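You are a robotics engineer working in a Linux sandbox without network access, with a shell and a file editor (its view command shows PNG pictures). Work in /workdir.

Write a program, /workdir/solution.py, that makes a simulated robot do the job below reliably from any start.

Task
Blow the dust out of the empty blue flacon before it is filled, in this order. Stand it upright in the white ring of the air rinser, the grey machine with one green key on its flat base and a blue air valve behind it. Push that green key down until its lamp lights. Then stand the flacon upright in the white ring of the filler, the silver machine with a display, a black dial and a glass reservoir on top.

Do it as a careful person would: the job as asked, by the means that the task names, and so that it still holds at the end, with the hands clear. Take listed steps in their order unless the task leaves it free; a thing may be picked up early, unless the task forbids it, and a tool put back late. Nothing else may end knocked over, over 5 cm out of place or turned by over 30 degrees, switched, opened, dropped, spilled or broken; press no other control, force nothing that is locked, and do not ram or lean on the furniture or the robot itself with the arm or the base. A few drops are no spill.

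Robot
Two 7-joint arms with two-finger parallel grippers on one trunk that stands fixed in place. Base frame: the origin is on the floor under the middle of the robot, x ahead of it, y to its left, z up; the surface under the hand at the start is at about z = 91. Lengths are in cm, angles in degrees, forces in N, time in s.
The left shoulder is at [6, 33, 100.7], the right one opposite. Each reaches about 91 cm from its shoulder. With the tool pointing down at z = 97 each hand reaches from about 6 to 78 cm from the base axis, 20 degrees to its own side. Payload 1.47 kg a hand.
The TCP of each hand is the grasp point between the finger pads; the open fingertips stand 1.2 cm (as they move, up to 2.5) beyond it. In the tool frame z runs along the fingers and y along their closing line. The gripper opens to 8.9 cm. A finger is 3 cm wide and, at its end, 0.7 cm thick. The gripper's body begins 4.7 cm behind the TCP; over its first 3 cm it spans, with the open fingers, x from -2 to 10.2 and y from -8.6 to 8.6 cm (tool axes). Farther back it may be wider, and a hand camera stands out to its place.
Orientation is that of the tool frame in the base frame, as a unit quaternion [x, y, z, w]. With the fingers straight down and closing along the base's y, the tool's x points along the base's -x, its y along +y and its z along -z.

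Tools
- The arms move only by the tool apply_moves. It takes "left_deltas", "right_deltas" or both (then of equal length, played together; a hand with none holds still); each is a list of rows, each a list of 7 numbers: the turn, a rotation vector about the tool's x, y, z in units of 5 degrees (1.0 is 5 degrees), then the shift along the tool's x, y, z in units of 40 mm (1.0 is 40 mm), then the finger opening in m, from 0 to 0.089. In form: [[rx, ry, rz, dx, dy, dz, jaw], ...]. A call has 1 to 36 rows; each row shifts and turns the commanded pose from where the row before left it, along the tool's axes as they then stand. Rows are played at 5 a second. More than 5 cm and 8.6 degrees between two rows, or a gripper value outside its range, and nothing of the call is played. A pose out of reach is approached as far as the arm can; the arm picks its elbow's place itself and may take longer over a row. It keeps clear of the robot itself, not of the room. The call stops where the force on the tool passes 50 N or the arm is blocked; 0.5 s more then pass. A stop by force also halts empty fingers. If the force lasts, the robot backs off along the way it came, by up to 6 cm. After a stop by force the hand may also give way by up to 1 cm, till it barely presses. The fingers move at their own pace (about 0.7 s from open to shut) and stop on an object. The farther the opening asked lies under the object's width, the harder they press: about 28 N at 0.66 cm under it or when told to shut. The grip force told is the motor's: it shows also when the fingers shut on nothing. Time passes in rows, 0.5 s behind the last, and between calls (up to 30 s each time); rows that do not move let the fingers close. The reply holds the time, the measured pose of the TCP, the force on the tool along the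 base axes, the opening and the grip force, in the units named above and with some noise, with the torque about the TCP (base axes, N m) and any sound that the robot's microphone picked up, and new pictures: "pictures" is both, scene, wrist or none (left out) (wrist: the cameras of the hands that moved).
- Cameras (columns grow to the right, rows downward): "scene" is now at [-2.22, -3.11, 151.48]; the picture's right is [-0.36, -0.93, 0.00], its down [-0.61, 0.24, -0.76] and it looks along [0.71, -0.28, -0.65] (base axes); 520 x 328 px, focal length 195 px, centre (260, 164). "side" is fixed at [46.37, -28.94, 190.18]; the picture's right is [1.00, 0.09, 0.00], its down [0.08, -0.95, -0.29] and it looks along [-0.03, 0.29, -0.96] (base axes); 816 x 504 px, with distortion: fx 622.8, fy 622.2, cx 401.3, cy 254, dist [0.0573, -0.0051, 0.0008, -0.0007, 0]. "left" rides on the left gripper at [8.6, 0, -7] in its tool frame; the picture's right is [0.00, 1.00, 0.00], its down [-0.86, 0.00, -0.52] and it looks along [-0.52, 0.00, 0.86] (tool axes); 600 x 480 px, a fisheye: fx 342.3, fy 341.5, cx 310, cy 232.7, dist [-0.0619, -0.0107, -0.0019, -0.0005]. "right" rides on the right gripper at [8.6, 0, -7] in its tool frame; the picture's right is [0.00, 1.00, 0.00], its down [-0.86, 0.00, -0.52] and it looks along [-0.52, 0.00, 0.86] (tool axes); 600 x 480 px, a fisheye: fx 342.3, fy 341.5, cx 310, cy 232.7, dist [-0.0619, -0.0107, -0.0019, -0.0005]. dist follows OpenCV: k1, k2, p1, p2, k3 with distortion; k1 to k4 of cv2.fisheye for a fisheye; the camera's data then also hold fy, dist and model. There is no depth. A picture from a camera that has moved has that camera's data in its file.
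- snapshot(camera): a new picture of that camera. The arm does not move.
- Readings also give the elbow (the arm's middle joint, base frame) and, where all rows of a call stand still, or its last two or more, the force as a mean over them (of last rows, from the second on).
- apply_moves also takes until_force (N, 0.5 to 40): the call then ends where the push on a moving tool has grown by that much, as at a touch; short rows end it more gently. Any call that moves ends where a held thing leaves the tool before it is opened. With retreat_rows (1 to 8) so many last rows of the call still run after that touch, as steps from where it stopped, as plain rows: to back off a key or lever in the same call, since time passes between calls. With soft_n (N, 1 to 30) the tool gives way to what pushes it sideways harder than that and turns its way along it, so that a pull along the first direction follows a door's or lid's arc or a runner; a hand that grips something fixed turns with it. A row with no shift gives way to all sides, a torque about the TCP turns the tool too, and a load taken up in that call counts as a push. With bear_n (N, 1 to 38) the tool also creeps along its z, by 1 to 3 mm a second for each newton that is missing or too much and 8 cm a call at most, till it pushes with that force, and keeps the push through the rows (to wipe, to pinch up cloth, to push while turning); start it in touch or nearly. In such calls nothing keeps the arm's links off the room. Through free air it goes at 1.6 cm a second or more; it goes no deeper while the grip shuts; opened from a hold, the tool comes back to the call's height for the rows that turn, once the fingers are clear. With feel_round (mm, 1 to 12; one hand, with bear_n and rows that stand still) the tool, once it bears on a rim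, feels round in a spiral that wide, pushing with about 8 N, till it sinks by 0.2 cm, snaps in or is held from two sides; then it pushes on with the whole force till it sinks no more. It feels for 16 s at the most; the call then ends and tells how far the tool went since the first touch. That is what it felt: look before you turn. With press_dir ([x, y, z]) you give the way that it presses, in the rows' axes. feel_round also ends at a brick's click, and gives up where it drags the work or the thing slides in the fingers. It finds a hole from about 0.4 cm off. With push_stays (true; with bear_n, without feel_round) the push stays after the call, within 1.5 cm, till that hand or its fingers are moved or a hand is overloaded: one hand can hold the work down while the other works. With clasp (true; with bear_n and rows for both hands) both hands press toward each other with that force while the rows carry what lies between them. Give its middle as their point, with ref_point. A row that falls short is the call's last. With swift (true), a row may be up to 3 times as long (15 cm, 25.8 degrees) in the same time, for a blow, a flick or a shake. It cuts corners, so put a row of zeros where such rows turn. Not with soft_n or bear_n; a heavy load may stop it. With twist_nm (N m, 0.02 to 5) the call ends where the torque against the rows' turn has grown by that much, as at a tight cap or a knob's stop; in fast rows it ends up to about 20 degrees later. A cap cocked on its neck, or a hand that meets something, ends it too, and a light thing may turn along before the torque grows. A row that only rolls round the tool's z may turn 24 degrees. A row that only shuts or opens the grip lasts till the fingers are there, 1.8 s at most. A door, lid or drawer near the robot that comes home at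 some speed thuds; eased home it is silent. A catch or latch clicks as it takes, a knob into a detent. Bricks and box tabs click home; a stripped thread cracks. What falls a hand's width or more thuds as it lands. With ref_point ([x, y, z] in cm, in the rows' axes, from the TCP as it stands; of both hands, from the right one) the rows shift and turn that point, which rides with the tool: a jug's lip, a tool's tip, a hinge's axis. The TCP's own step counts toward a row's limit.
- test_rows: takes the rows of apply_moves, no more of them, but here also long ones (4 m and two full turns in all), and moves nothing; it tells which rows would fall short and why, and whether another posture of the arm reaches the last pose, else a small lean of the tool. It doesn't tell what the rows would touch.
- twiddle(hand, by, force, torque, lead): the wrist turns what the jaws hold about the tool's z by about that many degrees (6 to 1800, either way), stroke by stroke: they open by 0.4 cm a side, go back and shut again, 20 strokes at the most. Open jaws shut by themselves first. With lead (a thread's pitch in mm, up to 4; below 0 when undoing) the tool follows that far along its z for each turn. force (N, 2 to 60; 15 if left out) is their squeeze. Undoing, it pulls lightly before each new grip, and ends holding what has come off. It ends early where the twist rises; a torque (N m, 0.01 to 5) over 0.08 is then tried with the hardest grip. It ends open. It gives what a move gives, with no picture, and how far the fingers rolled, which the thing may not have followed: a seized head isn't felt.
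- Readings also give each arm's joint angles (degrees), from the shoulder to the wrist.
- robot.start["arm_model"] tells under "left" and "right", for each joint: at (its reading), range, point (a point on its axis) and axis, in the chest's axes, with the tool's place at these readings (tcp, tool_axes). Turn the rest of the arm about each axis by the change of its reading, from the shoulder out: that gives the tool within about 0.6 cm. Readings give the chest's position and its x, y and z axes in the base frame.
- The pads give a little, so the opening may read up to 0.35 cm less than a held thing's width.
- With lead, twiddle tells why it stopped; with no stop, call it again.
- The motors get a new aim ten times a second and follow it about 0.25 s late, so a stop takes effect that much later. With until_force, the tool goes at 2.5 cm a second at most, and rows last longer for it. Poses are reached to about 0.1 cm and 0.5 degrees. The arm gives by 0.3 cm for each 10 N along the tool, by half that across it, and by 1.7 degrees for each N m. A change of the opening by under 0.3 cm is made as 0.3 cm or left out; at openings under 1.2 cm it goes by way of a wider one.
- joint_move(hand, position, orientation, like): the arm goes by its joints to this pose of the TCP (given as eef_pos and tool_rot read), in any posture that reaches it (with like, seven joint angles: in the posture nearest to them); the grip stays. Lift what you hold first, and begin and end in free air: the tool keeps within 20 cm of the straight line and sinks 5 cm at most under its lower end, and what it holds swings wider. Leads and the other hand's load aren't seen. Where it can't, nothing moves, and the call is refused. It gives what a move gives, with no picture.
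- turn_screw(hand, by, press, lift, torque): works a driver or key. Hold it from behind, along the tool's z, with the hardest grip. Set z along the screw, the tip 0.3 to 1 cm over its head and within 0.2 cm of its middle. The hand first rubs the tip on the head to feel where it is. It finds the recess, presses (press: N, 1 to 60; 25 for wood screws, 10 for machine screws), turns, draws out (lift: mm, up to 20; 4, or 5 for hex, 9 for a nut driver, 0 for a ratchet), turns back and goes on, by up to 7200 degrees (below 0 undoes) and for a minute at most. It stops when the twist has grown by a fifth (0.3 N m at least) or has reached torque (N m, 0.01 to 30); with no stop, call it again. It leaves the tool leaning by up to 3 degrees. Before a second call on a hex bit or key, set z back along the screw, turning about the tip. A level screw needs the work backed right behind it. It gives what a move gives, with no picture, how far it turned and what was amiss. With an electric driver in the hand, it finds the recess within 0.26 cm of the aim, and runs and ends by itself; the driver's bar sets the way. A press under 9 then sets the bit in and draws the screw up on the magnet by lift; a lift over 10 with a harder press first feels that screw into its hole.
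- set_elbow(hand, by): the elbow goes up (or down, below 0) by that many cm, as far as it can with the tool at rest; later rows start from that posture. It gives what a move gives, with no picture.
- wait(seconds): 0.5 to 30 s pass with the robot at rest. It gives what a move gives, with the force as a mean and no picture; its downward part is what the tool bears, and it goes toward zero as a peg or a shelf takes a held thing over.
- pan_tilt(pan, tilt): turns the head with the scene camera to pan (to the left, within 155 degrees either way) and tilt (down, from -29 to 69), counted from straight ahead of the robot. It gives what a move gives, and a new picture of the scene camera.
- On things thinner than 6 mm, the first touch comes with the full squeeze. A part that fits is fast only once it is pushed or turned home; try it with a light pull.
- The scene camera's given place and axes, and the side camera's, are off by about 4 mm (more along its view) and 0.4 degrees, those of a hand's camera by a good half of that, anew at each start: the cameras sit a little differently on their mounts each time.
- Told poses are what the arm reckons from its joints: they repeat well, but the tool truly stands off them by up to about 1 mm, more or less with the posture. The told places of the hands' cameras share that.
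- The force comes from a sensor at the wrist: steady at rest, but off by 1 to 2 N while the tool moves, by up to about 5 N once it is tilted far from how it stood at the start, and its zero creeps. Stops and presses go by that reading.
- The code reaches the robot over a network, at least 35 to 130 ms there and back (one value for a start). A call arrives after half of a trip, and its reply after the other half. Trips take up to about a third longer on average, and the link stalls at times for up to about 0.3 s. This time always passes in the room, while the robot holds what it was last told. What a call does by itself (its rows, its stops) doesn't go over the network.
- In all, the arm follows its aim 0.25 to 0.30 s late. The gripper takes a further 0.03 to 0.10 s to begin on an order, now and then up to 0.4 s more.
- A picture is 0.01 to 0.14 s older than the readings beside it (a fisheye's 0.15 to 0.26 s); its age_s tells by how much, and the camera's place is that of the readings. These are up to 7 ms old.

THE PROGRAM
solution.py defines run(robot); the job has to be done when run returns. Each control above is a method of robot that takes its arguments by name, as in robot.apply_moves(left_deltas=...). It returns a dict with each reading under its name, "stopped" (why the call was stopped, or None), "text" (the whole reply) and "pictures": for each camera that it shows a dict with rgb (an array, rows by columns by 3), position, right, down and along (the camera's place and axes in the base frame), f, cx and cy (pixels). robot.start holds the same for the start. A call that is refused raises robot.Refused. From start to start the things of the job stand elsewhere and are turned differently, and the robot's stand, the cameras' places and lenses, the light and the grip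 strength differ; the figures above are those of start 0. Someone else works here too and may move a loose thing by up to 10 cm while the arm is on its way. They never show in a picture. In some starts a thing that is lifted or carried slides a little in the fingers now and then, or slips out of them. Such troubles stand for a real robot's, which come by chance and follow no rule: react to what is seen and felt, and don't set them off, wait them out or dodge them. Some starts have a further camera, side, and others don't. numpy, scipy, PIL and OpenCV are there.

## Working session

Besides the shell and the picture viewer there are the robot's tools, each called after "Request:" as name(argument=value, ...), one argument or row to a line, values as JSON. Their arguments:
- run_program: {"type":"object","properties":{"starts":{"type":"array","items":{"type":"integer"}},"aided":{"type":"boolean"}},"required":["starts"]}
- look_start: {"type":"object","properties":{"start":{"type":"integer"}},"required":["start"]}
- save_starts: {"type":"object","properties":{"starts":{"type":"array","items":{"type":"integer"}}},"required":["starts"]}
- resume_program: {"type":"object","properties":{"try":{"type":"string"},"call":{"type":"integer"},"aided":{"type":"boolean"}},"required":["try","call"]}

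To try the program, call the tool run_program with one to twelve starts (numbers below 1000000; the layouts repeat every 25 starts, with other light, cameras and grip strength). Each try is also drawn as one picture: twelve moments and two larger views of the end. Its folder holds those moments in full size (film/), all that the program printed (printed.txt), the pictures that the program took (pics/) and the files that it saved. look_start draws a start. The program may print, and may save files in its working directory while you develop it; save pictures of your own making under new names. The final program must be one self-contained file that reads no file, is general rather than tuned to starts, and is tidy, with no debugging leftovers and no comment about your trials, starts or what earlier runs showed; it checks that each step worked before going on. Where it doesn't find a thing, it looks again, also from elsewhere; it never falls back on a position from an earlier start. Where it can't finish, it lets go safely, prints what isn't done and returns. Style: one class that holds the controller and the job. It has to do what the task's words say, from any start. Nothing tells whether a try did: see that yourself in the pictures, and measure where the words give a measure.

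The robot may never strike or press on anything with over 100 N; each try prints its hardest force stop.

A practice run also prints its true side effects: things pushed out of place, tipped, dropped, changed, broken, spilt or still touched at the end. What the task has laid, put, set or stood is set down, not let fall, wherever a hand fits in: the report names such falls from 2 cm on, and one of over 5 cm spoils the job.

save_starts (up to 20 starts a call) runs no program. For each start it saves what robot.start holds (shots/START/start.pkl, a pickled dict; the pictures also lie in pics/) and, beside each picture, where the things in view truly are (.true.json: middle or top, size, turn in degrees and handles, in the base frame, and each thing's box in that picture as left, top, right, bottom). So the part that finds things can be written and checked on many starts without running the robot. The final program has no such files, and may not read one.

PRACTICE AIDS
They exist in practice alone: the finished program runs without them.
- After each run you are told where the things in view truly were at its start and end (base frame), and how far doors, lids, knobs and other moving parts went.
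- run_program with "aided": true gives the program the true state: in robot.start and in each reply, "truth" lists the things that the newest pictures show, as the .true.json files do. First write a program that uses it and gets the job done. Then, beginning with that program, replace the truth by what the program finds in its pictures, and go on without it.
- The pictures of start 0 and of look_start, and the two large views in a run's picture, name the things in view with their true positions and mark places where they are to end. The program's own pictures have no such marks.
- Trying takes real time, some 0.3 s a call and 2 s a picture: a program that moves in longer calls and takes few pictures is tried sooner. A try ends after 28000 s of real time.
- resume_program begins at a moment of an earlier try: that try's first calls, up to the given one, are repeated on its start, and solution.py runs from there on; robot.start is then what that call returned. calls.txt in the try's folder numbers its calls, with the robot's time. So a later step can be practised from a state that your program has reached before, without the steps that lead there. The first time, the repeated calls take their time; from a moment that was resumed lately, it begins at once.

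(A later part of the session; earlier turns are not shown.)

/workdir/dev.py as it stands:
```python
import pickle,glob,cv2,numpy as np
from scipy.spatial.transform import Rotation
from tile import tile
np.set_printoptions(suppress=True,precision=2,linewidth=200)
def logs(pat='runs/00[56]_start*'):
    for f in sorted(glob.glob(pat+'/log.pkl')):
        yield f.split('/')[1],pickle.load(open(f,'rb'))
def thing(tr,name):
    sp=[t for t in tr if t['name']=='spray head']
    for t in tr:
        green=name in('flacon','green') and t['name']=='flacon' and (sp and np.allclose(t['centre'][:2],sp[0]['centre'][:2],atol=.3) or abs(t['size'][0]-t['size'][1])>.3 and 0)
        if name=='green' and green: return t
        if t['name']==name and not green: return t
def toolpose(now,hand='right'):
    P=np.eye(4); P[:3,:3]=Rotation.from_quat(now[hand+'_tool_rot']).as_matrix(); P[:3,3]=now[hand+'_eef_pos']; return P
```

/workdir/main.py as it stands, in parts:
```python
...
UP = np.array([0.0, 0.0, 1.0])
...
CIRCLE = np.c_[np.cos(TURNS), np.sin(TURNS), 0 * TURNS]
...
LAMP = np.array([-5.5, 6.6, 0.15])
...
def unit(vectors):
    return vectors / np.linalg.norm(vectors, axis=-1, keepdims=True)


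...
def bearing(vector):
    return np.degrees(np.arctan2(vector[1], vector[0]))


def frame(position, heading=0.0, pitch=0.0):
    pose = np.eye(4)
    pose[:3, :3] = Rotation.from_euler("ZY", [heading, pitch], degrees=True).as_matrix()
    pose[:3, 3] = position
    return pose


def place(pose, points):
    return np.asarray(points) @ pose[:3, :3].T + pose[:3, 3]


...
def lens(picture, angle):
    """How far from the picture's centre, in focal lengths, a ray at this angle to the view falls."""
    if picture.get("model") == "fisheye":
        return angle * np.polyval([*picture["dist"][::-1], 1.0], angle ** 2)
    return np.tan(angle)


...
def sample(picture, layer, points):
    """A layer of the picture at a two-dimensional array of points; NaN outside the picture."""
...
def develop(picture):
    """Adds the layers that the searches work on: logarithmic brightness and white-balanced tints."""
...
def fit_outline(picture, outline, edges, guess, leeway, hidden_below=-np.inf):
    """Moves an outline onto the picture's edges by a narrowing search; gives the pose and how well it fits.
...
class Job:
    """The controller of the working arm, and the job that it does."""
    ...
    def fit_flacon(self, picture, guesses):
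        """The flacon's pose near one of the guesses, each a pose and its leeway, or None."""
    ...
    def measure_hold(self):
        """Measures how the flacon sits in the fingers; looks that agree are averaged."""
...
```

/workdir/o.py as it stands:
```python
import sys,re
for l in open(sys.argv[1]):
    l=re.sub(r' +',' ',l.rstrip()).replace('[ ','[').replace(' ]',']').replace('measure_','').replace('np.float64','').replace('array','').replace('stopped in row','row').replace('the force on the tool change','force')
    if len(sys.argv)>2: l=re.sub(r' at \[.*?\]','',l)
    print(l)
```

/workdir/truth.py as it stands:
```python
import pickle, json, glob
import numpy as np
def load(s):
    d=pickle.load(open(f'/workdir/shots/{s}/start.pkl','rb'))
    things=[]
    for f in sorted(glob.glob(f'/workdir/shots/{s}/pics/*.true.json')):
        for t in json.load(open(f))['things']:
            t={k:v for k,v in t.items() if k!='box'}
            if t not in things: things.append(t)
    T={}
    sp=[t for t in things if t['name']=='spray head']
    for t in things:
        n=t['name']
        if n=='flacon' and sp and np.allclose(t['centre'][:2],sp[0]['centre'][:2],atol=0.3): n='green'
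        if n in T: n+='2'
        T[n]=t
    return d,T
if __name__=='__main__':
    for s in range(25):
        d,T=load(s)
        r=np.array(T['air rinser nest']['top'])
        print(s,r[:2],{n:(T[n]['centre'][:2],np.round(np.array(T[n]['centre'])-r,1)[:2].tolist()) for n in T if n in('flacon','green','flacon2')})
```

```bash
cd /workdir && for s in 1 3; do echo == $s; python o.py runs/008_start$s/out.txt 1; done
```

```text
== 1
 0 6.8 survey q0.81 op8.88 rel [17.11 2.27 -30.94] ax [1. -0.3] err [-0.11 0.11 0.05] tilt 0
 plan #38/133 room 1.1 strain 0.0 travel 5.2
ring rinser right 0 q0.57 (([56.93, 13.07, 93.15]), (-2.8)) [-0.07 0.07 0.15]
 plan #5/19 room 1.1 strain 0.0 travel 3.9
 go #2/6 room 3.3 strain 0.0 travel 1.4
 2 14.7 close_in q0.67 op8.88 rel [8.26 0.14 -15.01] ax [1.9 -0.3] err [0.06 0.13 -0.] tilt 0
 3 18.1 standing q0.67 op8.88 rel [3.73 -0.04 -11.95] ax [-0.5 0.] err [-0.01 0.1 0.08] tilt 0
 4 20.2 standing q0.67 op8.88 rel [2.69 0.01 -9.49] ax [-0. 0.1] err [-0.06 0.09 0.] tilt 0
 5 22.4 standing q0.67 op8.88 rel [1.83 -0.02 -7.04] ax [2. 0.6] err [0.03 0.1 0.] tilt 0
 6 24.3 standing q0.68 op8.88 rel [1.12 -0.07 -5.] ax [0.3 -0.1] err [0.01 0.08 0.] tilt 0
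 8 26.5 hold q0.66 op4.08 rel [1.07 0.07 -5.06] ax [1.8 0.2] err [0.05 0.09 -0.03] tilt 0
 9 29.0 hold q0.61 op4.08 rel [1.31 0.08 -5.03] ax [-1.9 -0.2] err [0.07 0.09 -0.04] tilt 1
 10 31.7 hold q0.65 op4.08 rel [1.32 0.13 -5.02] ax [-1.5 -0.3] err [0.07 0.13 -0.01] tilt 1
 11 35.9 hold q0.65 op4.08 rel [1.17 0.08 -5.03] ax [0.6 -0.1] err [0.04 0.13 -0.03] tilt 0
 12 38.7 hold q0.64 op4.08 rel [1.14 0.06 -5.05] ax [1.2 -0.1] err [0.02 0.03 0.] tilt 0
 13 42.5 hold q0.67 op4.08 rel [1.1 0.05 -5.06] ax [0.9 -0.1] err [-0. 0.07 -0.05] tilt 0
 14 45.6 hold q0.67 op4.08 rel [1.21 0.07 -5.] ax [0.8 -0.2] err [0.11 0.09 0.04] tilt 0
 15 49.5 stands_in q0.71 op5.76 rel [9.73 0.11 -5.46] ax [0.1 0.2] err [-0.39 0.12 -0.12] tilt 0
 blow #0/6 room 1.1 strain 0.0 travel 0.9
 16 56.2 stands_in q0.71 op0.00 rel [6.63 5.6 -4.59] ax [1. 0.5] err [-0.15 0.07 0.02] tilt 0
 stop None [-0.2, -1.4, 4.6] ['heard: click']
 plan #71/133 room 1.0 strain 1.0 travel 6.7
ring filler right -20 q0.60 (([57.08, -27.87, 93.14]), (0.2)) [0.03 0.15 0.14]
 plan #10/19 room 0.9 strain 1.0 travel 5.6
 20 74.3 close_in q0.61 op8.88 rel [11.11 0.08 -13.22] ax [0.7 0.9] err [-0.07 0.18 0.] tilt 0
 21 77.1 standing q0.68 op6.96 rel [9.53 0.06 -9.13] ax [1. 1.3] err [-0.1 0.16 0.03] tilt 0
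 22 79.6 standing q0.68 op6.96 rel [8.01 0.14 -6.02] ax [0.5 0.6] err [-0.19 0.17 -0.03] tilt 0
 23 82.0 standing q0.64 op6.96 rel [4.69 0.09 -5.63] ax [-0.6 -0.1] err [-0.03 0.11 -0.02] tilt 0
 24 84.5 standing q0.64 op6.96 rel [0.99 0.16 -5.28] ax [0.5 0.] err [-0.15 0.13 -0.07] tilt 0
 26 86.7 hold q0.63 op4.32 rel [0.98 0.06 -5.19] ax [2.4 0.2] err [-0.02 0.14 -0.02] tilt 0
 27 88.5 hold q0.65 op4.32 rel [1.23 0.03 -5.19] ax [-0. 0.3] err [0.04 0.08 -0.02] tilt 1
 28 91.8 hold q0.65 op4.28 rel [1.21 0.07 -5.17] ax [-0.5 0.2] err [0.05 0.1 -0.03] tilt 1
 29 98.3 hold q0.59 op4.28 rel [1.32 0.07 -5.18] ax [-1.5 -0.] err [0.06 0.04 -0.04] tilt 2
 30 101.1 hold q0.65 op4.28 rel [1.2 0.08 -5.21] ax [-0.5 -0.] err [0.05 0.08 0.] tilt 1
 31 104.9 hold q0.68 op4.24 rel [1.2 0.1 -5.18] ax [-0.9 -0.2] err [-0.03 0.09 0.05] tilt 1
 stop row 9 (right hand): forced [0.1, -0.7, -0.7] []
 32 107.6 hold q0.69 op4.24 rel [1.25 0.08 -5.15] ax [-0.3 -0.1] err [0.09 0.08 -0.01] tilt 1
 33 111.4 stands_in q0.60 op5.80 rel [10.55 0.21 -5.84] ax [0.5 -0.8] err [0.32 0.17 0.06] tilt 0
 34 112.9 stands_in q0.57 op8.88 rel [11.42 0.12 -13.2] ax [-0.2 0.1] err [0.02 0.2 -0.04] tilt 0
Done: the flacon is blown out and stands in the filler's ring.
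== 3
 0 6.4 survey q0.79 op8.88 rel [4.14 -3.62 -31.58] ax [0.8 -0.7] err [0.05 -0.04 -0.6] tilt 0
 plan #32/133 room 1.1 strain 0.0 travel 6.5
ring rinser right 10 q0.59 (([62.05, 22.9 , 92.88]), (-2.4)) [0.04 -0.11 -0.12]
 plan #4/19 room 1.0 strain 0.0 travel 4.7
 2 15.3 close_in q0.75 op8.88 rel [7.96 -0.03 -15.14] ax [0.6 -0.1] err [-0.04 -0.07 -0.21] tilt 0
 3 18.5 standing q0.74 op8.88 rel [3.61 0.05 -12.15] ax [0.7 -0.] err [0.02 -0.04 -0.19] tilt 0
 4 20.6 standing q0.77 op8.88 rel [2.59 0.04 -9.64] ax [0.6 -0.2] err [0. -0.08 -0.18] tilt 0
 5 22.6 standing q0.64 op8.88 rel [1.81 0.04 -7.1] ax [-0.3 0.1] err [0.01 -0.05 -0.17] tilt 0
 6 24.5 standing q0.63 op8.88 rel [1.14 0.02 -5.15] ax [0.3 -0.2] err [0.05 -0.06 -0.21] tilt 0
 8 26.1 hold q0.67 op4.36 rel [1.08 -0.01 -5.21] ax [2.4 -0.5] err [0.12 -0.11 -0.25] tilt 0
 9 28.6 hold q0.71 op4.36 rel [1.28 -0.08 -5.16] ax [-0.6 -0.1] err [0.06 -0.08 -0.22] tilt 1
 10 35.0 hold q0.66 op4.36 rel [1.21 -0.09 -5.11] ax [0.2 -0.1] err [0.06 -0.04 -0.16] tilt 1
 11 37.7 hold q0.69 op4.36 rel [1.22 -0.08 -5.12] ax [0.4 -0.1] err [0.13 -0.1 -0.22] tilt 1
 12 41.4 hold q0.70 op4.36 rel [1.11 -0.1 -5.17] ax [0.9 -0.3] err [-0.01 -0.14 -0.28] tilt 1
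 stop row 11 (right hand): force [-0.8, -0.4, 0.2] []
 13 44.6 hold q0.67 op4.36 rel [1.17 -0.11 -5.17] ax [-0. -0.3] err [0.05 -0.14 -0.19] tilt 1
 14 48.3 stands_in q0.67 op5.80 rel [10.28 -0.04 -5.72] ax [0.9 -1.] err [0.26 -0.1 -0.22] tilt 0
 blow #0/6 room 1.4 strain 0.0 travel 0.6
 15 54.8 stands_in q0.63 op0.00 rel [6.43 5.45 -4.72] ax [0.7 0.] err [-0.3 -0.21 -0.29] tilt 0
 stop row 12 (right hand): force [-0.1, -0.4, 1.7] ['heard: click']
 plan #71/133 room 0.9 strain 0.2 travel 6.4
ring filler right -20 q0.59 (([62.02, -18.07, 92.85]), (-0.1)) [0.05 -0.06 -0.15]
 plan #10/19 room 0.9 strain 0.2 travel 5.2
 19 72.8 close_in q0.62 op8.88 rel [11.15 -0.16 -13.13] ax [-1.5 1.5] err [-0.04 -0.13 -0.2] tilt 0
 20 75.6 standing q0.65 op7.00 rel [9.66 -0.18 -9.26] ax [-0.8 2.6] err [0.07 -0.15 -0.3] tilt 0
 21 78.0 standing q0.68 op7.00 rel [8.18 -0.04 -5.9] ax [1.8 1.4] err [0.3 -0.06 -0.2] tilt 0
 22 80.4 standing q0.67 op7.00 rel [5.07 0.14 -5.38] ax [1.2 0.3] err [0.65 -0.03 -0.05] tilt 0
 23 82.8 standing q0.68 op7.00 rel [1.06 -0.05 -5.21] ax [0.3 -0.] err [0.05 -0.13 -0.24] tilt 0
 25 85.0 hold q0.65 op4.36 rel [1.06 -0.12 -5.24] ax [-0.1 0.3] err [0.04 -0.09 -0.25] tilt 0
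 26 86.8 hold q0.66 op4.36 rel [1.17 -0.12 -5.21] ax [-0.1 0.2] err [0.09 -0.12 -0.19] tilt 0
 27 90.1 hold q0.65 op4.36 rel [1.02 -0.11 -5.19] ax [2.2 -0.] err [0.11 -0.07 -0.26] tilt 0
 28 96.5 hold q0.63 op4.36 rel [1.2 -0.08 -5.25] ax [-1.4 -0.2] err [0.05 -0.05 -0.22] tilt 1
 29 99.2 hold q0.66 op4.36 rel [1.18 -0.04 -5.22] ax [-0.8 -0.4] err [0.05 -0.08 -0.28] tilt 1
 30 102.8 hold q0.71 op4.36 rel [1.11 -0.06 -5.19] ax [0.5 -0.1] err [0.13 -0.09 -0.19] tilt 0
 stop row 10 (right hand): force [-0.5, -0.9, -0.4] []
 31 105.9 hold q0.66 op4.36 rel [1.03 -0.12 -5.17] ax [1.7 -0.2] err [0.13 -0.13 -0.18] tilt 0
 32 109.5 stands_in q0.63 op5.80 rel [10.52 0.01 -5.64] ax [0.9 -1.3] err [0.59 -0.05 -0.16] tilt 0
 33 110.9 stands_in q0.59 op8.88 rel [11.72 0.25 -13.33] ax [0.2 -1.5] err [0.57 -0.07 -0.43] tilt 0
Done: the flacon is blown out and stands in the filler's ring.
```

```bash
cd /workdir && for s in 007_start0 008_start1 008_start2 008_start3 008_start6 008_start7 008_start8; do echo == $s; python o.py runs/$s/out.txt 1 | grep -E '^ring|stands_in|plan|stop|blow'| head -24; done; ls runs/008_start1 runs/008_start1/pics | head -30
```

```text
== 007_start0
 plan #45/133 room 1.1 strain 0.0 travel 5.2
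ring rinser right 0 q0.59 (([57.05, 17.91, 93.02]), (-2.8)) [0.05 -0.09 0.02]
 plan #6/19 room 1.1 strain 0.0 travel 3.4
 stop row 11 (right hand): force [0.6, 0.3, 0.7] []
 14 45.9 stands_in q0.71 op5.81 rel [9.55 -0.01 -5.77] ax [1.4 -0.6] err [-0.38 -0.12 -0.26] tilt 0
 blow #0/6 room 1.2 strain 0.0 travel 0.9
 15 52.6 stands_in q0.64 op0.00 rel [6.67 5.46 -4.61] ax [0.4 0.1] err [-0.14 -0.2 -0.17] tilt 0
 stop row 12 (right hand): force [0.6, 0.2, 2.0] ['heard: click']
 plan #71/133 room 1.1 strain 0.9 travel 7.0
ring filler right -20 q0.60 (([57.02, -23.06, 92.96]), (-0.3)) [0.04 -0.05 -0.04]
 plan #10/19 room 1.1 strain 0.9 travel 5.8
 stop row 12 (right hand): force [0.5, 0.3, 0.2] []
 32 109.0 stands_in q0.63 op5.81 rel [10.09 -0.11 -5.53] ax [0.4 -1.2] err [0.5 -0.15 -0.1] tilt 0
 33 110.4 stands_in q0.59 op8.88 rel [11.36 0.23 -13.27] ax [-1.1 -0.4] err [0.1 -0.13 -0.31] tilt 0
Done: the flacon is blown out and stands in the filler's ring.
== 008_start1
 plan #38/133 room 1.1 strain 0.0 travel 5.2
ring rinser right 0 q0.57 (([56.93, 13.07, 93.15]), (-2.8)) [-0.07 0.07 0.15]
 plan #5/19 room 1.1 strain 0.0 travel 3.9
 15 49.5 stands_in q0.71 op5.76 rel [9.73 0.11 -5.46] ax [0.1 0.2] err [-0.39 0.12 -0.12] tilt 0
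 blow #0/6 room 1.1 strain 0.0 travel 0.9
 16 56.2 stands_in q0.71 op0.00 rel [6.63 5.6 -4.59] ax [1. 0.5] err [-0.15 0.07 0.02] tilt 0
 stop None [-0.2, -1.4, 4.6] ['heard: click']
 plan #71/133 room 1.0 strain 1.0 travel 6.7
ring filler right -20 q0.60 (([57.08, -27.87, 93.14]), (0.2)) [0.03 0.15 0.14]
 plan #10/19 room 0.9 strain 1.0 travel 5.6
 stop row 9 (right hand): forced [0.1, -0.7, -0.7] []
 33 111.4 stands_in q0.60 op5.80 rel [10.55 0.21 -5.84] ax [0.5 -0.8] err [0.32 0.17 0.06] tilt 0
 34 112.9 stands_in q0.57 op8.88 rel [11.42 0.12 -13.2] ax [-0.2 0.1] err [0.02 0.2 -0.04] tilt 0
Done: the flacon is blown out and stands in the filler's ring.
== 008_start2
 plan #55/133 room 0.7 strain 0.8 travel 8.0
ring rinser right 30 q0.58 (([71.51, 23.16, 93.36]), (1.8)) [-0.34 0.38 0.36]
 plan #7/19 room 0.7 strain 0.5 travel 5.7
 15 46.4 stands_in q0.78 op5.77 rel [10.07 0.27 -5.28] ax [-0.8 -0.1] err [-0.53 0.27 0.09] tilt 0
 blow #1/6 room 0.9 strain 0.0 travel 0.7
 16 53.0 stands_in q0.54 op0.00 rel [9.26 4.9 -4.04] ax [5.8 0.6] err [1.51 0.85 0.36] tilt 0
 plan #12/19 room 0.7 strain 0.6 travel 6.6
 19 65.5 stands_in q0.72 op8.87 rel [11.25 -0.05 -12.63] ax [-3.4 0.7] err [-0.55 0.24 0.28] tilt 0
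 blow #1/6 room 0.9 strain 0.0 travel 0.7
 20 71.0 stands_in q0.55 op0.00 rel [9.37 4.95 -3.97] ax [8. 1.6] err [1.78 0.93 0.4] tilt 0
 plan #12/19 room 0.7 strain 0.6 travel 6.6
 23 83.3 stands_in q0.70 op8.87 rel [11.27 -0.01 -12.65] ax [-1.8 0.2] err [-0.39 0.24 0.26] tilt 0
 blow #1/6 room 0.9 strain 0.0 travel 0.7
 24 88.9 stands_in q0.55 op0.00 rel [9.29 5.02 -4.34] ax [5.2 1.] err [1.48 0.9 0.08] tilt 0
 no way plan -0.6436994075775146
 plan #81/133 room 0.9 strain 0.0 travel 6.4
ring rinser left 12 q0.54 (([71.5 , 22.86, 93.31]), (-2.9)) [-0.52 -0.04 0.31]
 plan #10/19 room 0.9 strain 0.4 travel 4.8
 29 113.5 stands_in q0.69 op8.87 rel [11.99 -0.02 -13.04] ax [-0.9 1.2] err [0.21 -0.05 -0.18] tilt 0
 blow #1/6 room 1.0 strain 0.0 travel 0.9
 30 119.0 stands_in q0.49 op0.00 rel [8.94 4.39 -4.41] ax [3.6 2.] err [0.88 0.21 -0.16] tilt 0
 plan #11/19 room 0.8 strain 0.1 travel 5.2
 33 129.7 stands_in q0.71 op8.87 rel [11.81 -0.16 -12.96] ax [-1.5 0.1] err [-0.06 -0.07 -0.18] tilt 0
 blow #2/6 room 1.0 strain 0.0 travel 0.7
== 008_start3
 plan #32/133 room 1.1 strain 0.0 travel 6.5
ring rinser right 10 q0.59 (([62.05, 22.9 , 92.88]), (-2.4)) [0.04 -0.11 -0.12]
 plan #4/19 room 1.0 strain 0.0 travel 4.7
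 stop row 11 (right hand): force [-0.8, -0.4, 0.2] []
 14 48.3 stands_in q0.67 op5.80 rel [10.28 -0.04 -5.72] ax [0.9 -1.] err [0.26 -0.1 -0.22] tilt 0
 blow #0/6 room 1.4 strain 0.0 travel 0.6
 15 54.8 stands_in q0.63 op0.00 rel [6.43 5.45 -4.72] ax [0.7 0.] err [-0.3 -0.21 -0.29] tilt 0
 stop row 12 (right hand): force [-0.1, -0.4, 1.7] ['heard: click']
 plan #71/133 room 0.9 strain 0.2 travel 6.4
ring filler right -20 q0.59 (([62.02, -18.07, 92.85]), (-0.1)) [0.05 -0.06 -0.15]
 plan #10/19 room 0.9 strain 0.2 travel 5.2
 stop row 10 (right hand): force [-0.5, -0.9, -0.4] []
 32 109.5 stands_in q0.63 op5.80 rel [10.52 0.01 -5.64] ax [0.9 -1.3] err [0.59 -0.05 -0.16] tilt 0
 33 110.9 stands_in q0.59 op8.88 rel [11.72 0.25 -13.33] ax [0.2 -1.5] err [0.57 -0.07 -0.43] tilt 0
Done: the flacon is blown out and stands in the filler's ring.
== 008_start6
 plan #53/133 room 1.1 strain 0.0 travel 6.4
ring rinser right 10 q0.58 (([61.73, 22.81, 93.28]), (-2.5)) [-0.3 -0.14 0.28]
 plan #7/19 room 1.0 strain 0.0 travel 4.5
 15 48.7 stands_in q0.63 op5.83 rel [10.75 0.02 -5.07] ax [2.4 -1.4] err [0.26 -0.06 0.25] tilt 0
 blow #0/6 room 1.0 strain 0.0 travel 0.6
 16 55.2 stands_in q0.66 op0.00 rel [6.79 5.49 -4.33] ax [-0.8 -0.] err [-0.5 -0.19 0.12] tilt 0
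 stop None [-1.2, -2.0, 5.4] ['heard: click']
 plan #64/133 room 1.1 strain 0.2 travel 7.1
ring filler right -20 q0.59 (([61.66, -18.03, 93.22]), (0.1)) [-0.3 -0.15 0.22]
 plan #10/19 room 1.0 strain 0.2 travel 5.4
 stop row 11 (right hand): force [0.2, -0.1, 0.7] []
 33 108.8 stands_in q0.60 op5.83 rel [10.56 0.02 -5.71] ax [2. -2.] err [0.38 -0.1 0.27] tilt 0
 34 110.1 stands_in q0.56 op8.89 rel [11.65 0.03 -13.25] ax [0.9 -1.2] err [0.32 -0.07 -0.02] tilt 0
Done: the flacon is blown out and stands in the filler's ring.
== 008_start7
 plan #45/133 room 1.1 strain 0.0 travel 5.3
ring rinser right -1 q0.56 (([66.68, 7.78, 93.52]), (-2.9)) [-0.32 -0.23 0.52]
 plan #9/19 room 1.0 strain 0.1 travel 4.6
 stop row 11 (right hand): force [-0.4, -0.4, 0.9] []
 14 43.1 stands_in q0.72 op5.85 rel [9.19 -0.2 -5.51] ax [0.5 -0.4] err [-1.36 -0.24 0.11] tilt 0
 no way plan -1.4252071380615234
 plan #74/133 room 0.9 strain 0.0 travel 5.5
ring rinser left 7 q0.56 (([66.39, 7.64, 93.65]), (-3.8)) [-0.65 -0.28 0.65]
 plan #10/19 room 0.9 strain 0.0 travel 3.9
 19 65.8 stands_in q0.68 op8.87 rel [11.95 -0.02 -12.81] ax [-2.4 0.6] err [-0.13 -0.33 0.1] tilt 0
 blow #1/6 room 0.6 strain 0.0 travel 0.7
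 20 71.1 stands_in q0.60 op0.00 rel [8.07 4.01 -4.41] ax [5.9 2.8] err [-0.03 -0.31 -0.09] tilt 0
 no way plan -1.313542366027832
 no way plan -1.1290664672851562
 no way plan -1.1804683208465576
 plan #51/133 room 0.9 strain 0.0 travel 5.0
ring rinser right -14 q0.57 (([65.97, 8. , 93.99]), (-4.1)) [-1. -0.24 0.99]
 plan #8/19 room -0.1 strain 0.0 travel 3.7
 27 115.2 stands_in q0.70 op8.87 rel [11.12 -0.31 -12.59] ax [-0. 1.3] err [0.02 -0.38 0.41] tilt 0
 stop row 11 (right hand): force [0.2, -0.2, -1.4] []
 39 144.5 stands_in q0.84 op5.75 rel [11.05 -0.22 -5.58] ax [1.9 0.7] err [-0.54 -0.3 0.33] tilt 0
 blow #0/6 room 0.3 strain 0.0 travel 1.2
 40 151.1 stands_in q0.77 op0.00 rel [7.57 5.3 -4.19] ax [-0. 0.] err [-0.46 -0.3 0.42] tilt 0
 stop None [-0.9, -0.3, 1.6] ['heard: click']
== 008_start8
 plan #25/133 room 1.1 strain 0.0 travel 6.4
ring rinser right 10 q0.60 (([61.48, 22.8 , 93.23]), (-2.2)) [-0.55 -0.11 0.23]
 plan #3/19 room 1.0 strain 0.0 travel 4.7
 14 47.2 stands_in q0.68 op5.76 rel [10.27 -0.01 -5.3] ax [1.1 -0.4] err [-0.38 -0.1 0.11] tilt 0
 blow #0/6 room 1.0 strain 0.0 travel 0.6
 15 53.4 stands_in q0.71 op0.00 rel [6.73 5.43 -4.44] ax [0.5 0.5] err [-0.74 -0.16 0.05] tilt 0
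 stop None [-1.1, -0.8, 4.6] ['heard: click']
 plan #64/133 room 1.1 strain 0.2 travel 6.8
ring filler right -20 q0.59 (([61.51, -17.91, 93.16]), (0.5)) [-0.49 -0.08 0.16]
 plan #10/19 room 1.0 strain 0.2 travel 5.3
 32 105.8 stands_in q0.62 op5.76 rel [10.97 0.14 -5.23] ax [3. -2.] err [0.32 -0.04 0.22] tilt 0
 33 107.0 stands_in q0.61 op8.84 rel [12.02 0.2 -13.34] ax [0.9 -0.5] err [0.26 -0.02 -0.1] tilt 0
Done: the flacon is blown out and stands in the filler's ring.
runs/008_start1:
calls.txt
film
film.png
log2.pkl
out.txt
pics
printed.txt
solution.py

runs/008_start1/pics:
000_left.json
000_left.png
000_right.json
000_right.png
000_scene.json
000_scene.png
000_side.json
000_side.png
005_right.json
005_right.png
008_right.json
008_right.png
010_right.json
010_right.png
013_right.json
013_right.png
015_right.json
015_right.png
017_right.json
```

```bash
cd /workdir && cat tile.py && cat > d2.py <<'EOF'
from dev import *
import main
from main import *
from truth import load
class Fake: pass
def job(s=0):
    r=Fake(); r.start=load(s)[0]; j=Job(r); j.hand='right'; return j
def log2(run):
    L=pickle.load(open(f'runs/{run}/log2.pkl','rb')); out=[]
    for tag,cam,p,now,tr in L:
        p=dict(p); p['rgb']=cv2.imdecode(p['rgb'],1); out.append((tag,cam,p,now,tr))
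    return out
def true_flacon(tr):
    for t in tr or []:
        if t['name'] == 'flacon' and abs(max(t['size']) - 7.8) < .15 and not any(u['name'] == 'spray head' and np.allclose(t['centre'][:2], u['centre'][:2], atol=.3) for u in tr): return t
def proj(p,points):
    x, y, z = ((points - p["position"]) @ p[axis] for axis in ("right", "down", "along"))
    radius = np.hypot(x, y) + 1e-9; angle = np.arctan2(radius, z); scale = lens(p, angle) / radius
    return np.stack([p["cx"] - 0.5 + p["f"] * scale * x, p["cy"] - 0.5 + p.get("fy", p["f"]) * scale * y],-1)
def crop(p,centre,poses=(),half=110,zoom=2):
    c=proj(p,np.array(centre)); x0,y0=int(c[0]-half),int(c[1]-half)
    M=np.float32([[zoom,0,-zoom*x0+ (zoom-1)/2],[0,zoom,-zoom*y0+(zoom-1)/2]])
    im=cv2.warpAffine(p['rgb'],M,(2*half*zoom,2*half*zoom),flags=cv2.INTER_CUBIC)
    for pose,col,*o in poses:
        if pose is None: continue
        pts,_=(o[0] if o else flacon_outline)(place(np.linalg.inv(pose),p['position']))
        for u in proj(p,place(pose,pts))[::2]:
            v=M@[*u,1]; cv2.circle(im,(int(round(v[0])),int(round(v[1]))),1,col,-1)
    return im
def sheet(ims,cols,name):
    h=max(i.shape[0] for i in ims); w=max(i.shape[1] for i in ims)
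    S=np.zeros((h*((len(ims)+cols-1)//cols),w*cols,3),np.uint8)
    for k,i in enumerate(ims): S[k//cols*h:k//cols*h+i.shape[0],k%cols*w:k%cols*w+i.shape[1]]=i
    cv2.imwrite(name,S[...,::-1])
def heading_of(now,hand): return bearing(toolpose(now,hand)[:3,1])-90
EOF
cat > t20.py <<'EOF'
from d2 import *
ims=[]
for run,k in (('008_start2',16),('008_start7',14),('008_start7',20),('008_start3',22),('008_start3',32),('008_start8',15)):
    tag,cam,p,now,tr=log2(run)[k]; t=true_flacon(tr); foot=np.array(t['centre'])-3.9*UP
    j=job(); j.machines={'rinser':frame(foot)}
    g=frame(foot,heading_of(now,cam)); r=j.fit_flacon(develop(p),[(g,(0.4,0.4,0.4,0.03,0.05))])
    ims.append(crop(p,foot+4*UP,[(r,(255,0,0))]))
sheet(ims,3,'v.png')
EOF
python t20.py
```

```text
import sys, cv2, numpy as np
def tile(ims,cols,out):
    H=max(i.shape[0] for i in ims);W=max(i.shape[1] for i in ims)
    ims=[np.pad(i,((0,H-i.shape[0]),(0,W-i.shape[1]),(0,0))) for i in ims]
    while len(ims)%cols: ims.append(np.zeros_like(ims[0]))
    cv2.imwrite(out,np.vstack([np.hstack(ims[i:i+cols]) for i in range(0,len(ims),cols)]))
if __name__=='__main__':
    cols=int(sys.argv[1]); sc=float(sys.argv[2]); ims=[]
    for f in sys.argv[3:]:
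        im=cv2.imread(f)
        if 'left' in f or 'right' in f: im=np.ascontiguousarray(im[::-1,::-1])
        im=cv2.resize(im,None,fx=sc,fy=sc,interpolation=cv2.INTER_CUBIC if sc>1 else cv2.INTER_AREA)
        cv2.putText(im,f.split('/')[-1][:-4],(5,20),0,0.6,(0,0,255),2); ims.append(im)
    tile(ims,cols,'v/t.png')
```

View /workdir/v.png

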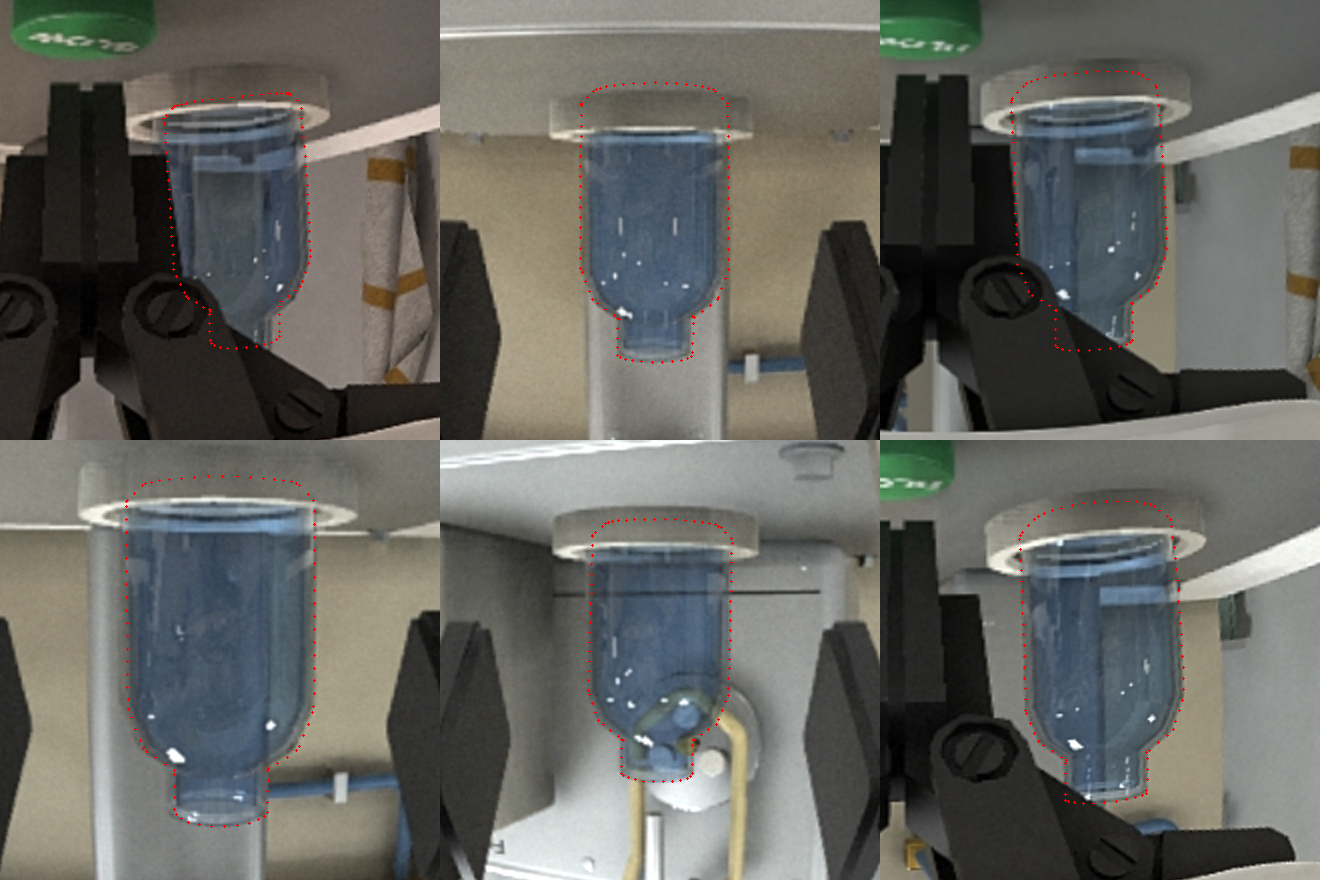

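```bash
cd /workdir && cat > t21.py <<'EOF'
from d2 import *
import sys
runs=['007_start0']+['008_start%d'%s for s in (1,2,3,6,7,8)]
data=[]
for run in runs:
    L=log2(run); j=job()
    # flacon bias per hand from the log
    import re
    errs={}
    for l in open(f'runs/{run}/out.txt'):
        m=re.match(r'\s*(\d+)\s+\S+ measure_hold.* err \[(.*?)\]',l)
        if m: errs.setdefault(L[int(m[1])][1],[]).append([float(x) for x in m[2].split()])
    for k,(tag,cam,p,now,tr) in enumerate(L):
        if tag=='measure_ring':
            tp=toolpose(now,cam)[:3,3]
            t=min((t for t in tr if t['name'].endswith('nest')),key=lambda t:np.linalg.norm(np.array(t['top'])-tp))
            f=true_flacon(tr); occ=f is not None and np.linalg.norm((np.array(f['centre'])-t['top'])[:2])<1
            data.append((run,k,cam,develop(p),np.array(t['top']),heading_of(now,cam),np.median(errs[cam],0) if cam in errs else None,occ))
pickle.dump(data,open('rings.pkl','wb'))
EOF
python t21.py; cat > t22.py <<'EOF'
from d2 import *
data=pickle.load(open('rings.pkl','rb'))
def mk(ro,ri,h,mask):
    def outline(eye):
        points = np.r_[ro * CIRCLE, ri * CIRCLE] + h * UP
        normals=unit(np.cross(np.cross(UP, np.r_[CIRCLE, -CIRCLE]), eye - points))
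        to=unit(eye*[1,1,0]); keep=(points@to>0)|(np.abs(points@np.cross(UP,to))>mask)
        return points[keep],normals[keep]
    return outline
for par in ((3.12,2.39,.8,0),(3.12,2.39,.8,2.5)):
    print(par); E=[]
    for run,k,cam,p,top,h,b,occ in data:
        pose=frame(top+[.3,.2,0])
        for d in (.6,.3): pose,sc=fit_outline(p,mk(*par),ring_edges,pose,(d,d,d,0,0,.06))
        e=(pose[:3,3]-top)@frame([0,0,0],h)[:3,:3]
        print(run[-1],k,cam,int(occ),'%.2f'%sc,e,None if b is None else e-b)
        if b is not None and not occ: E.append(e-b)
    print(np.mean(E,0),np.std(E,0))
EOF
python t22.py
```

```text
(3.12, 2.39, 0.8, 0)
0 1 right 0 0.59 [ 0.04 -0.09  0.02] [-0.06  0.06  0.19]
0 18 right 0 0.60 [ 0.08 -0.05 -0.05] [-0.02  0.1   0.12]
1 1 right 0 0.57 [-0.07  0.08  0.15] [-0.12 -0.01  0.17]
1 19 right 0 0.60 [0.04 0.15 0.14] [-0.01  0.06  0.16]
2 1 right 0 0.58 [-0.33  0.38  0.36] [-0.01  0.14  0.2 ]
2 27 left 1 0.54 [-0.51 -0.04  0.3 ] None
3 1 right 0 0.59 [ 0.08 -0.11 -0.13] [ 0.02 -0.02  0.09]
3 18 right 0 0.59 [ 0.03 -0.05 -0.14] [-0.03  0.04  0.08]
6 1 right 0 0.58 [-0.3  -0.14  0.28] [-0.08 -0.03  0.22]
6 19 right 0 0.59 [-0.28 -0.15  0.21] [-0.06 -0.03  0.15]
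7 1 right 0 0.56 [-0.32 -0.23  0.53] [-0.09  0.04  0.14]
7 17 left 1 0.55 [-0.03 -0.3   0.24] None
7 25 right 1 0.57 [-0.99 -0.24  0.99] [-0.76  0.03  0.6 ]
8 1 right 0 0.60 [-0.53 -0.12  0.22] [-0.08 -0.04  0.22]
8 18 right 0 0.59 [-0.48 -0.08  0.16] [-0.03 -0.    0.16]
[-0.05  0.02  0.16] [0.04 0.05 0.04]
(3.12, 2.39, 0.8, 2.5)
0 1 right 0 0.68 [-0.26 -0.09  0.23] [-0.36  0.06  0.4 ]
0 18 right 0 0.70 [-0.28 -0.06  0.18] [-0.38  0.09  0.35]
1 1 right 0 0.65 [-0.35  0.07  0.34] [-0.4  -0.02  0.36]
1 19 right 0 0.69 [-0.37  0.14  0.42] [-0.42  0.05  0.44]
2 1 right 0 0.68 [-0.63  0.37  0.58] [-0.31  0.13  0.42]
2 27 left 1 0.65 [-0.25 -0.04  0.13] None
3 1 right 0 0.68 [-0.32 -0.12  0.13] [-0.38 -0.03  0.35]
3 18 right 0 0.71 [-0.34 -0.05  0.11] [-0.4   0.04  0.33]
6 1 right 0 0.66 [-0.7  -0.15  0.55] [-0.48 -0.04  0.48]
6 19 right 0 0.67 [-0.65 -0.14  0.47] [-0.43 -0.03  0.41]
7 1 right 0 0.67 [-0.68 -0.22  0.77] [-0.45  0.05  0.39]
7 17 left 1 0.66 [-0.43 -0.31  0.51] None
7 25 right 1 0.65 [-0.61 -0.24  0.75] [-0.38  0.03  0.37]
8 1 right 0 0.70 [-0.77 -0.11  0.39] [-0.32 -0.03  0.39]
8 18 right 0 0.71 [-0.91 -0.09  0.44] [-0.46 -0.01  0.44]
[-0.4   0.02  0.4 ] [0.05 0.05 0.04]
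```

```bash
cd /workdir && sed -i 's/^for par in .*/for par in ((3.19,2.45,.8,2.5),(3.2,2.45,.8,2.5),(3.2,2.45,.85,2.5),(3.2,2.45,.9,2.5)):/; s/^        print(run\[-1\],k/        if occ: print(run[-1],k/' t22.py && python t22.py; python - <<'EOF'
import json,glob
f=sorted(glob.glob('/workdir/shots/0/**/*.true.json',recursive=True))[0]
d=json.load(open(f))
for t in (d if isinstance(d,list) else d.get('things',d)): 
    print({k:v for k,v in t.items() if k!='box'})
EOF
```

```text
(3.19, 2.45, 0.8, 2.5)
2 27 left 1 0.65 [ 0.13 -0.05 -0.05] None
7 17 left 1 0.66 [-0.05 -0.31  0.32] None
7 25 right 1 0.65 [-0.34 -0.23  0.64] [-0.11  0.04  0.25]
[-0.02  0.02  0.21] [0.07 0.05 0.05]
(3.2, 2.45, 0.8, 2.5)
2 27 left 1 0.65 [ 0.17 -0.05 -0.07] None
7 17 left 1 0.66 [-0.02 -0.31  0.31] None
7 25 right 1 0.65 [-0.23 -0.23  0.57] [0.   0.04 0.18]
[0.02 0.02 0.19] [0.06 0.05 0.04]
(3.2, 2.45, 0.85, 2.5)
2 27 left 1 0.65 [ 0.2  -0.04 -0.14] None
7 17 left 1 0.66 [-0.   -0.31  0.25] None
7 25 right 1 0.65 [-0.24 -0.24  0.53] [-0.01  0.03  0.14]
[0.01 0.02 0.14] [0.06 0.05 0.04]
(3.2, 2.45, 0.9, 2.5)
2 27 left 1 0.65 [ 0.2  -0.05 -0.19] None
7 17 left 1 0.66 [-0.02 -0.31  0.21] None
7 25 right 1 0.65 [-0.25 -0.23  0.49] [-0.02  0.04  0.1 ]
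[0.01 0.02 0.09] [0.05 0.05 0.04]
{'name': 'flacon', 'centre': [35.4, -1.8, 94.9], 'size': [4.4, 4.4, 7.8], 'yaw': -24.0, 'tilt': 0, 'foot_top_z': [91.0, 98.8]}
{'name': 'air rinser nest', 'top': [57.0, 18.0, 93.0], 'size': [4.9, 4.9], 'yaw': -90.0}
{'name': 'blow key of the air rinser', 'centre': [51.5, 11.4, 93.4], 'handles': [[51.5, 11.4, 93.8]], 'moves': 'slides', 'axis': [0.0, 0.0, -1.0], 'now': -0.0, 'shut_open': [0.0, 0.3]}
{'name': 'filler nest', 'top': [57.0, -23.0, 93.0], 'size': [4.9, 4.9], 'yaw': -90.0}
{'name': 'polishing cloth', 'centre': [37.7, 34.2, 91.1], 'corners': [[29.3, 26.1, 91.2], [46.0, 25.4, 91.1], [46.6, 42.1, 91.2], [29.9, 42.8, 91.1]], 'top_z': 91.2, 'own_corners': [[46.0, 25.4, 91.1], [46.6, 42.1, 91.2], [29.9, 42.8, 91.1], [29.3, 26.1, 91.2]], 'lies_open': 1.0}
{'name': 'air valve of the air rinser', 'centre': [70.8, 18.0, 113.5], 'handles': [[69.3, 18.0, 113.7]], 'moves': 'turns', 'axis': [0.0, 0.0, 1.0], 'pivot': [73.0, 18.0, 111.3], 'now': 90.0, 'shut_open': [0.0, 90.0]}
{'name': 'dose dial of the flacon filler', 'centre': [52.9, -32.8, 97.2], 'handles': [[52.2, -32.8, 97.2]], 'moves': 'turns', 'axis': [1.0, 0.0, 0.0], 'pivot': [54.0, -32.8, 97.2], 'now': 0.0, 'shut_open': [0.0, 120.0]}
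```

```bash
cd /workdir && cat > t23.py <<'EOF'
from d2 import *
# profile of brightness down the near outer wall of the ring, in true height, camera bias removed by the flacon's error
import re
for run,ks in (('007_start0',(21,22,23,11,29,30)),('008_start1',(22,23,24,12,30)),('008_start3',(21,22,23,11,29))):
    L=log2(run); errs=[]
    for l in open(f'runs/{run}/out.txt'):
        m=re.match(r'\s*(\d+)\s+\S+ measure_hold.* err \[(.*?)\]',l)
        if m: errs.append([float(x) for x in m[2].split()])
    b=np.median(errs,0)
    for k in ks:
        tag,cam,p,now,tr=L[k]; p=develop(p); h=heading_of(now,cam); tp=toolpose(now,cam)[:3,3]
        t=min((t for t in tr if t['name'].endswith('nest')),key=lambda t:np.linalg.norm(np.array(t['top'])-tp))
        c=np.array(t['top'])+frame([0,0,0],h)[:3,:3]@b
        zs=np.arange(-.4,1.5,.02); out=[]
        for a in (-55,55):
            ang=np.radians(h+180+a+np.arange(-8,9,2))
            pts=c+np.stack([3.2*np.cos(ang)[:,None]+0*zs,3.2*np.sin(ang)[:,None]+0*zs,0*ang[:,None]+zs],-1)
            v=np.nanmean(sample(p,'light',pts),0); g=np.gradient(ndimage.gaussian_filter1d(v,1.5))
            lo=np.argmax(np.abs(g)*(zs<.35)); hi=np.argmax(g*(zs>.5)*(zs<1.25))
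            out.append('%.2f %.2f'%(zs[lo],zs[hi]))
        print(run[-1],k,tag,out)
EOF
python t23.py 2>&1 | grep -v Warn; grep -n "PASS\|1\.05" study.py | head
```

```text
0 21 measure_standing ['0.00 0.98', '0.02 1.00']
0 22 measure_standing ['-0.24 1.00', '0.02 1.00']
0 23 measure_standing ['-0.12 1.06', '0.08 1.06']
0 11 measure_hold ['0.34 1.04', '0.02 1.04']
0 29 measure_hold ['-0.22 0.96', '0.02 0.68']
0 30 measure_hold ['0.10 1.06', '0.10 1.04']
1 22 measure_standing ['-0.34 0.98', '0.04 1.00']
1 23 measure_standing ['-0.26 1.02', '0.08 1.00']
1 24 measure_standing ['-0.20 1.02', '0.06 1.04']
1 12 measure_hold ['-0.02 1.00', '0.10 0.96']
1 30 measure_hold ['-0.20 1.02', '0.32 0.94']
3 21 measure_standing ['-0.26 0.96', '0.00 0.94']
3 22 measure_standing ['-0.26 1.02', '0.10 1.00']
3 23 measure_standing ['0.10 1.04', '0.08 1.02']
3 11 measure_hold ['0.26 0.68', '0.02 0.98']
3 29 measure_hold ['-0.32 1.00', '0.18 0.98']
```

```bash
cd /workdir && cat > t24.py <<'EOF'
from d2 import *
import re
ims=[]
for run,ks in (('007_start0',(29,30,31,32)),('008_start1',(30,31,32,33)),('008_start3',(29,30,31,32))):
    L=log2(run); errs=[]
    for l in open(f'runs/{run}/out.txt'):
        m=re.match(r'\s*(\d+)\s+\S+ measure_hold.* err \[(.*?)\]',l)
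        if m: errs.append([float(x) for x in m[2].split()])
    b=np.median(errs,0)
    for k in ks:
        tag,cam,p,now,tr=L[k]; h=heading_of(now,cam); tp=toolpose(now,cam)[:3,3]
        t=min((t for t in tr if t['name'].endswith('nest')),key=lambda t:np.linalg.norm(np.array(t['top'])-tp))
        F=frame(np.array(t['top'])+frame([0,0,0],h)[:3,:3]@b,h)
        ys,zs=np.meshgrid(np.arange(2,-2,-1/60),np.arange(11.5,6.5,-1/60))
        pts=place(F,np.stack([0*ys,ys,zs],-1)); u=proj(p,pts).astype(np.float32)
        im=cv2.remap(p['rgb'],u[...,0],u[...,1],cv2.INTER_CUBIC)
        for z in (7.8,9,9.5,10): r=int((11.5-z)*60); im[r,:40]=(255,0,0); cv2.putText(im,str(z),(2,r-3),0,.45,(255,0,0),1)
        ims.append(im)
sheet(ims,4,'v.png')
EOF
python t24.py
```

```text
(no output)
```

View /workdir/v.png

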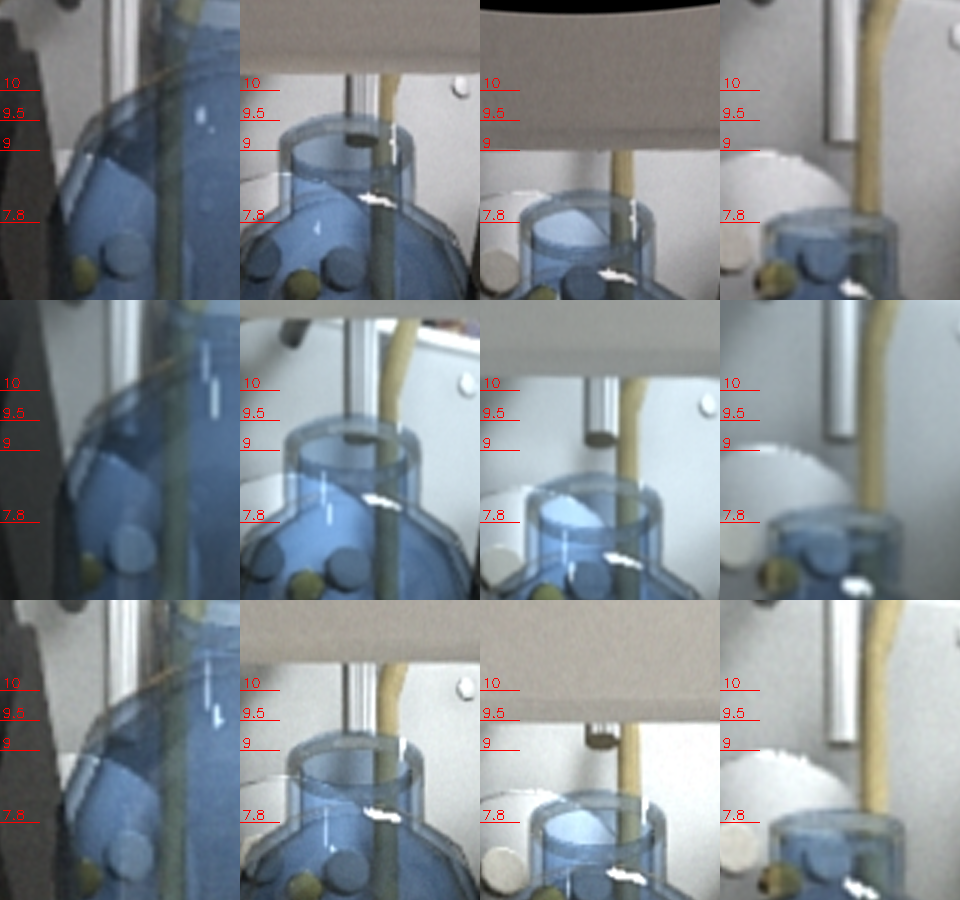

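```bash
cd /workdir && cat > t25.py <<'EOF'
from d2 import *
ims=[]
for run in ['007_start0']+['008_start%d'%s for s in (1,3,6,7,8)]:
    L=log2(run); ks=[k for k,l in enumerate(L) if l[0]=='blow'][:2]
    for k in ks:
        tag,cam,p,now,tr=L[k]; t=[t for t in tr if t['name']=='air rinser nest'][0]
        im=crop(p,np.array(t['top'])+LAMP,half=50,zoom=2); ims.append(im)
        d=develop(p); c=proj(p,np.array(t['top'])+LAMP).astype(int); sl=np.s_[c[1]-50:c[1]+50,c[0]-50:c[0]+50]
        g=cv2.resize(np.uint8(np.clip(d['green'][sl]*600+60,0,255)),(200,200)); ims.append(np.dstack([g]*3))
        print(run,k,c,'light %.2f green %.2f n>.08 %d'%(d['light'][sl].max(),d['green'][sl].max(),(d['green'][sl]>.08).sum()),p['rgb'][sl].min(2).max())
sheet(ims,8,'v.png')
EOF
python t25.py
```

```text
007_start0 16 [554 241] light 5.46 green 0.04 n>.08 0 224
007_start0 17 [557 258] light 5.59 green 0.21 n>.08 262 255
008_start1 17 [550 238] light 5.51 green 0.03 n>.08 0 229
008_start1 18 [553 261] light 5.59 green 0.16 n>.08 223 255
008_start3 16 [553 241] light 5.51 green 0.05 n>.08 0 237
008_start3 17 [556 259] light 5.59 green 0.18 n>.08 277 255
008_start6 17 [551 243] light 5.48 green 0.06 n>.08 0 230
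008_start6 18 [554 264] light 5.58 green 0.14 n>.08 196 255
008_start7 41 [541 244] light 5.49 green 0.05 n>.08 0 230
008_start7 42 [544 271] light 5.57 green 0.20 n>.08 191 248
008_start8 16 [545 244] light 5.45 green 0.05 n>.08 0 230
008_start8 17 [548 265] light 5.59 green 0.23 n>.08 287 255
```

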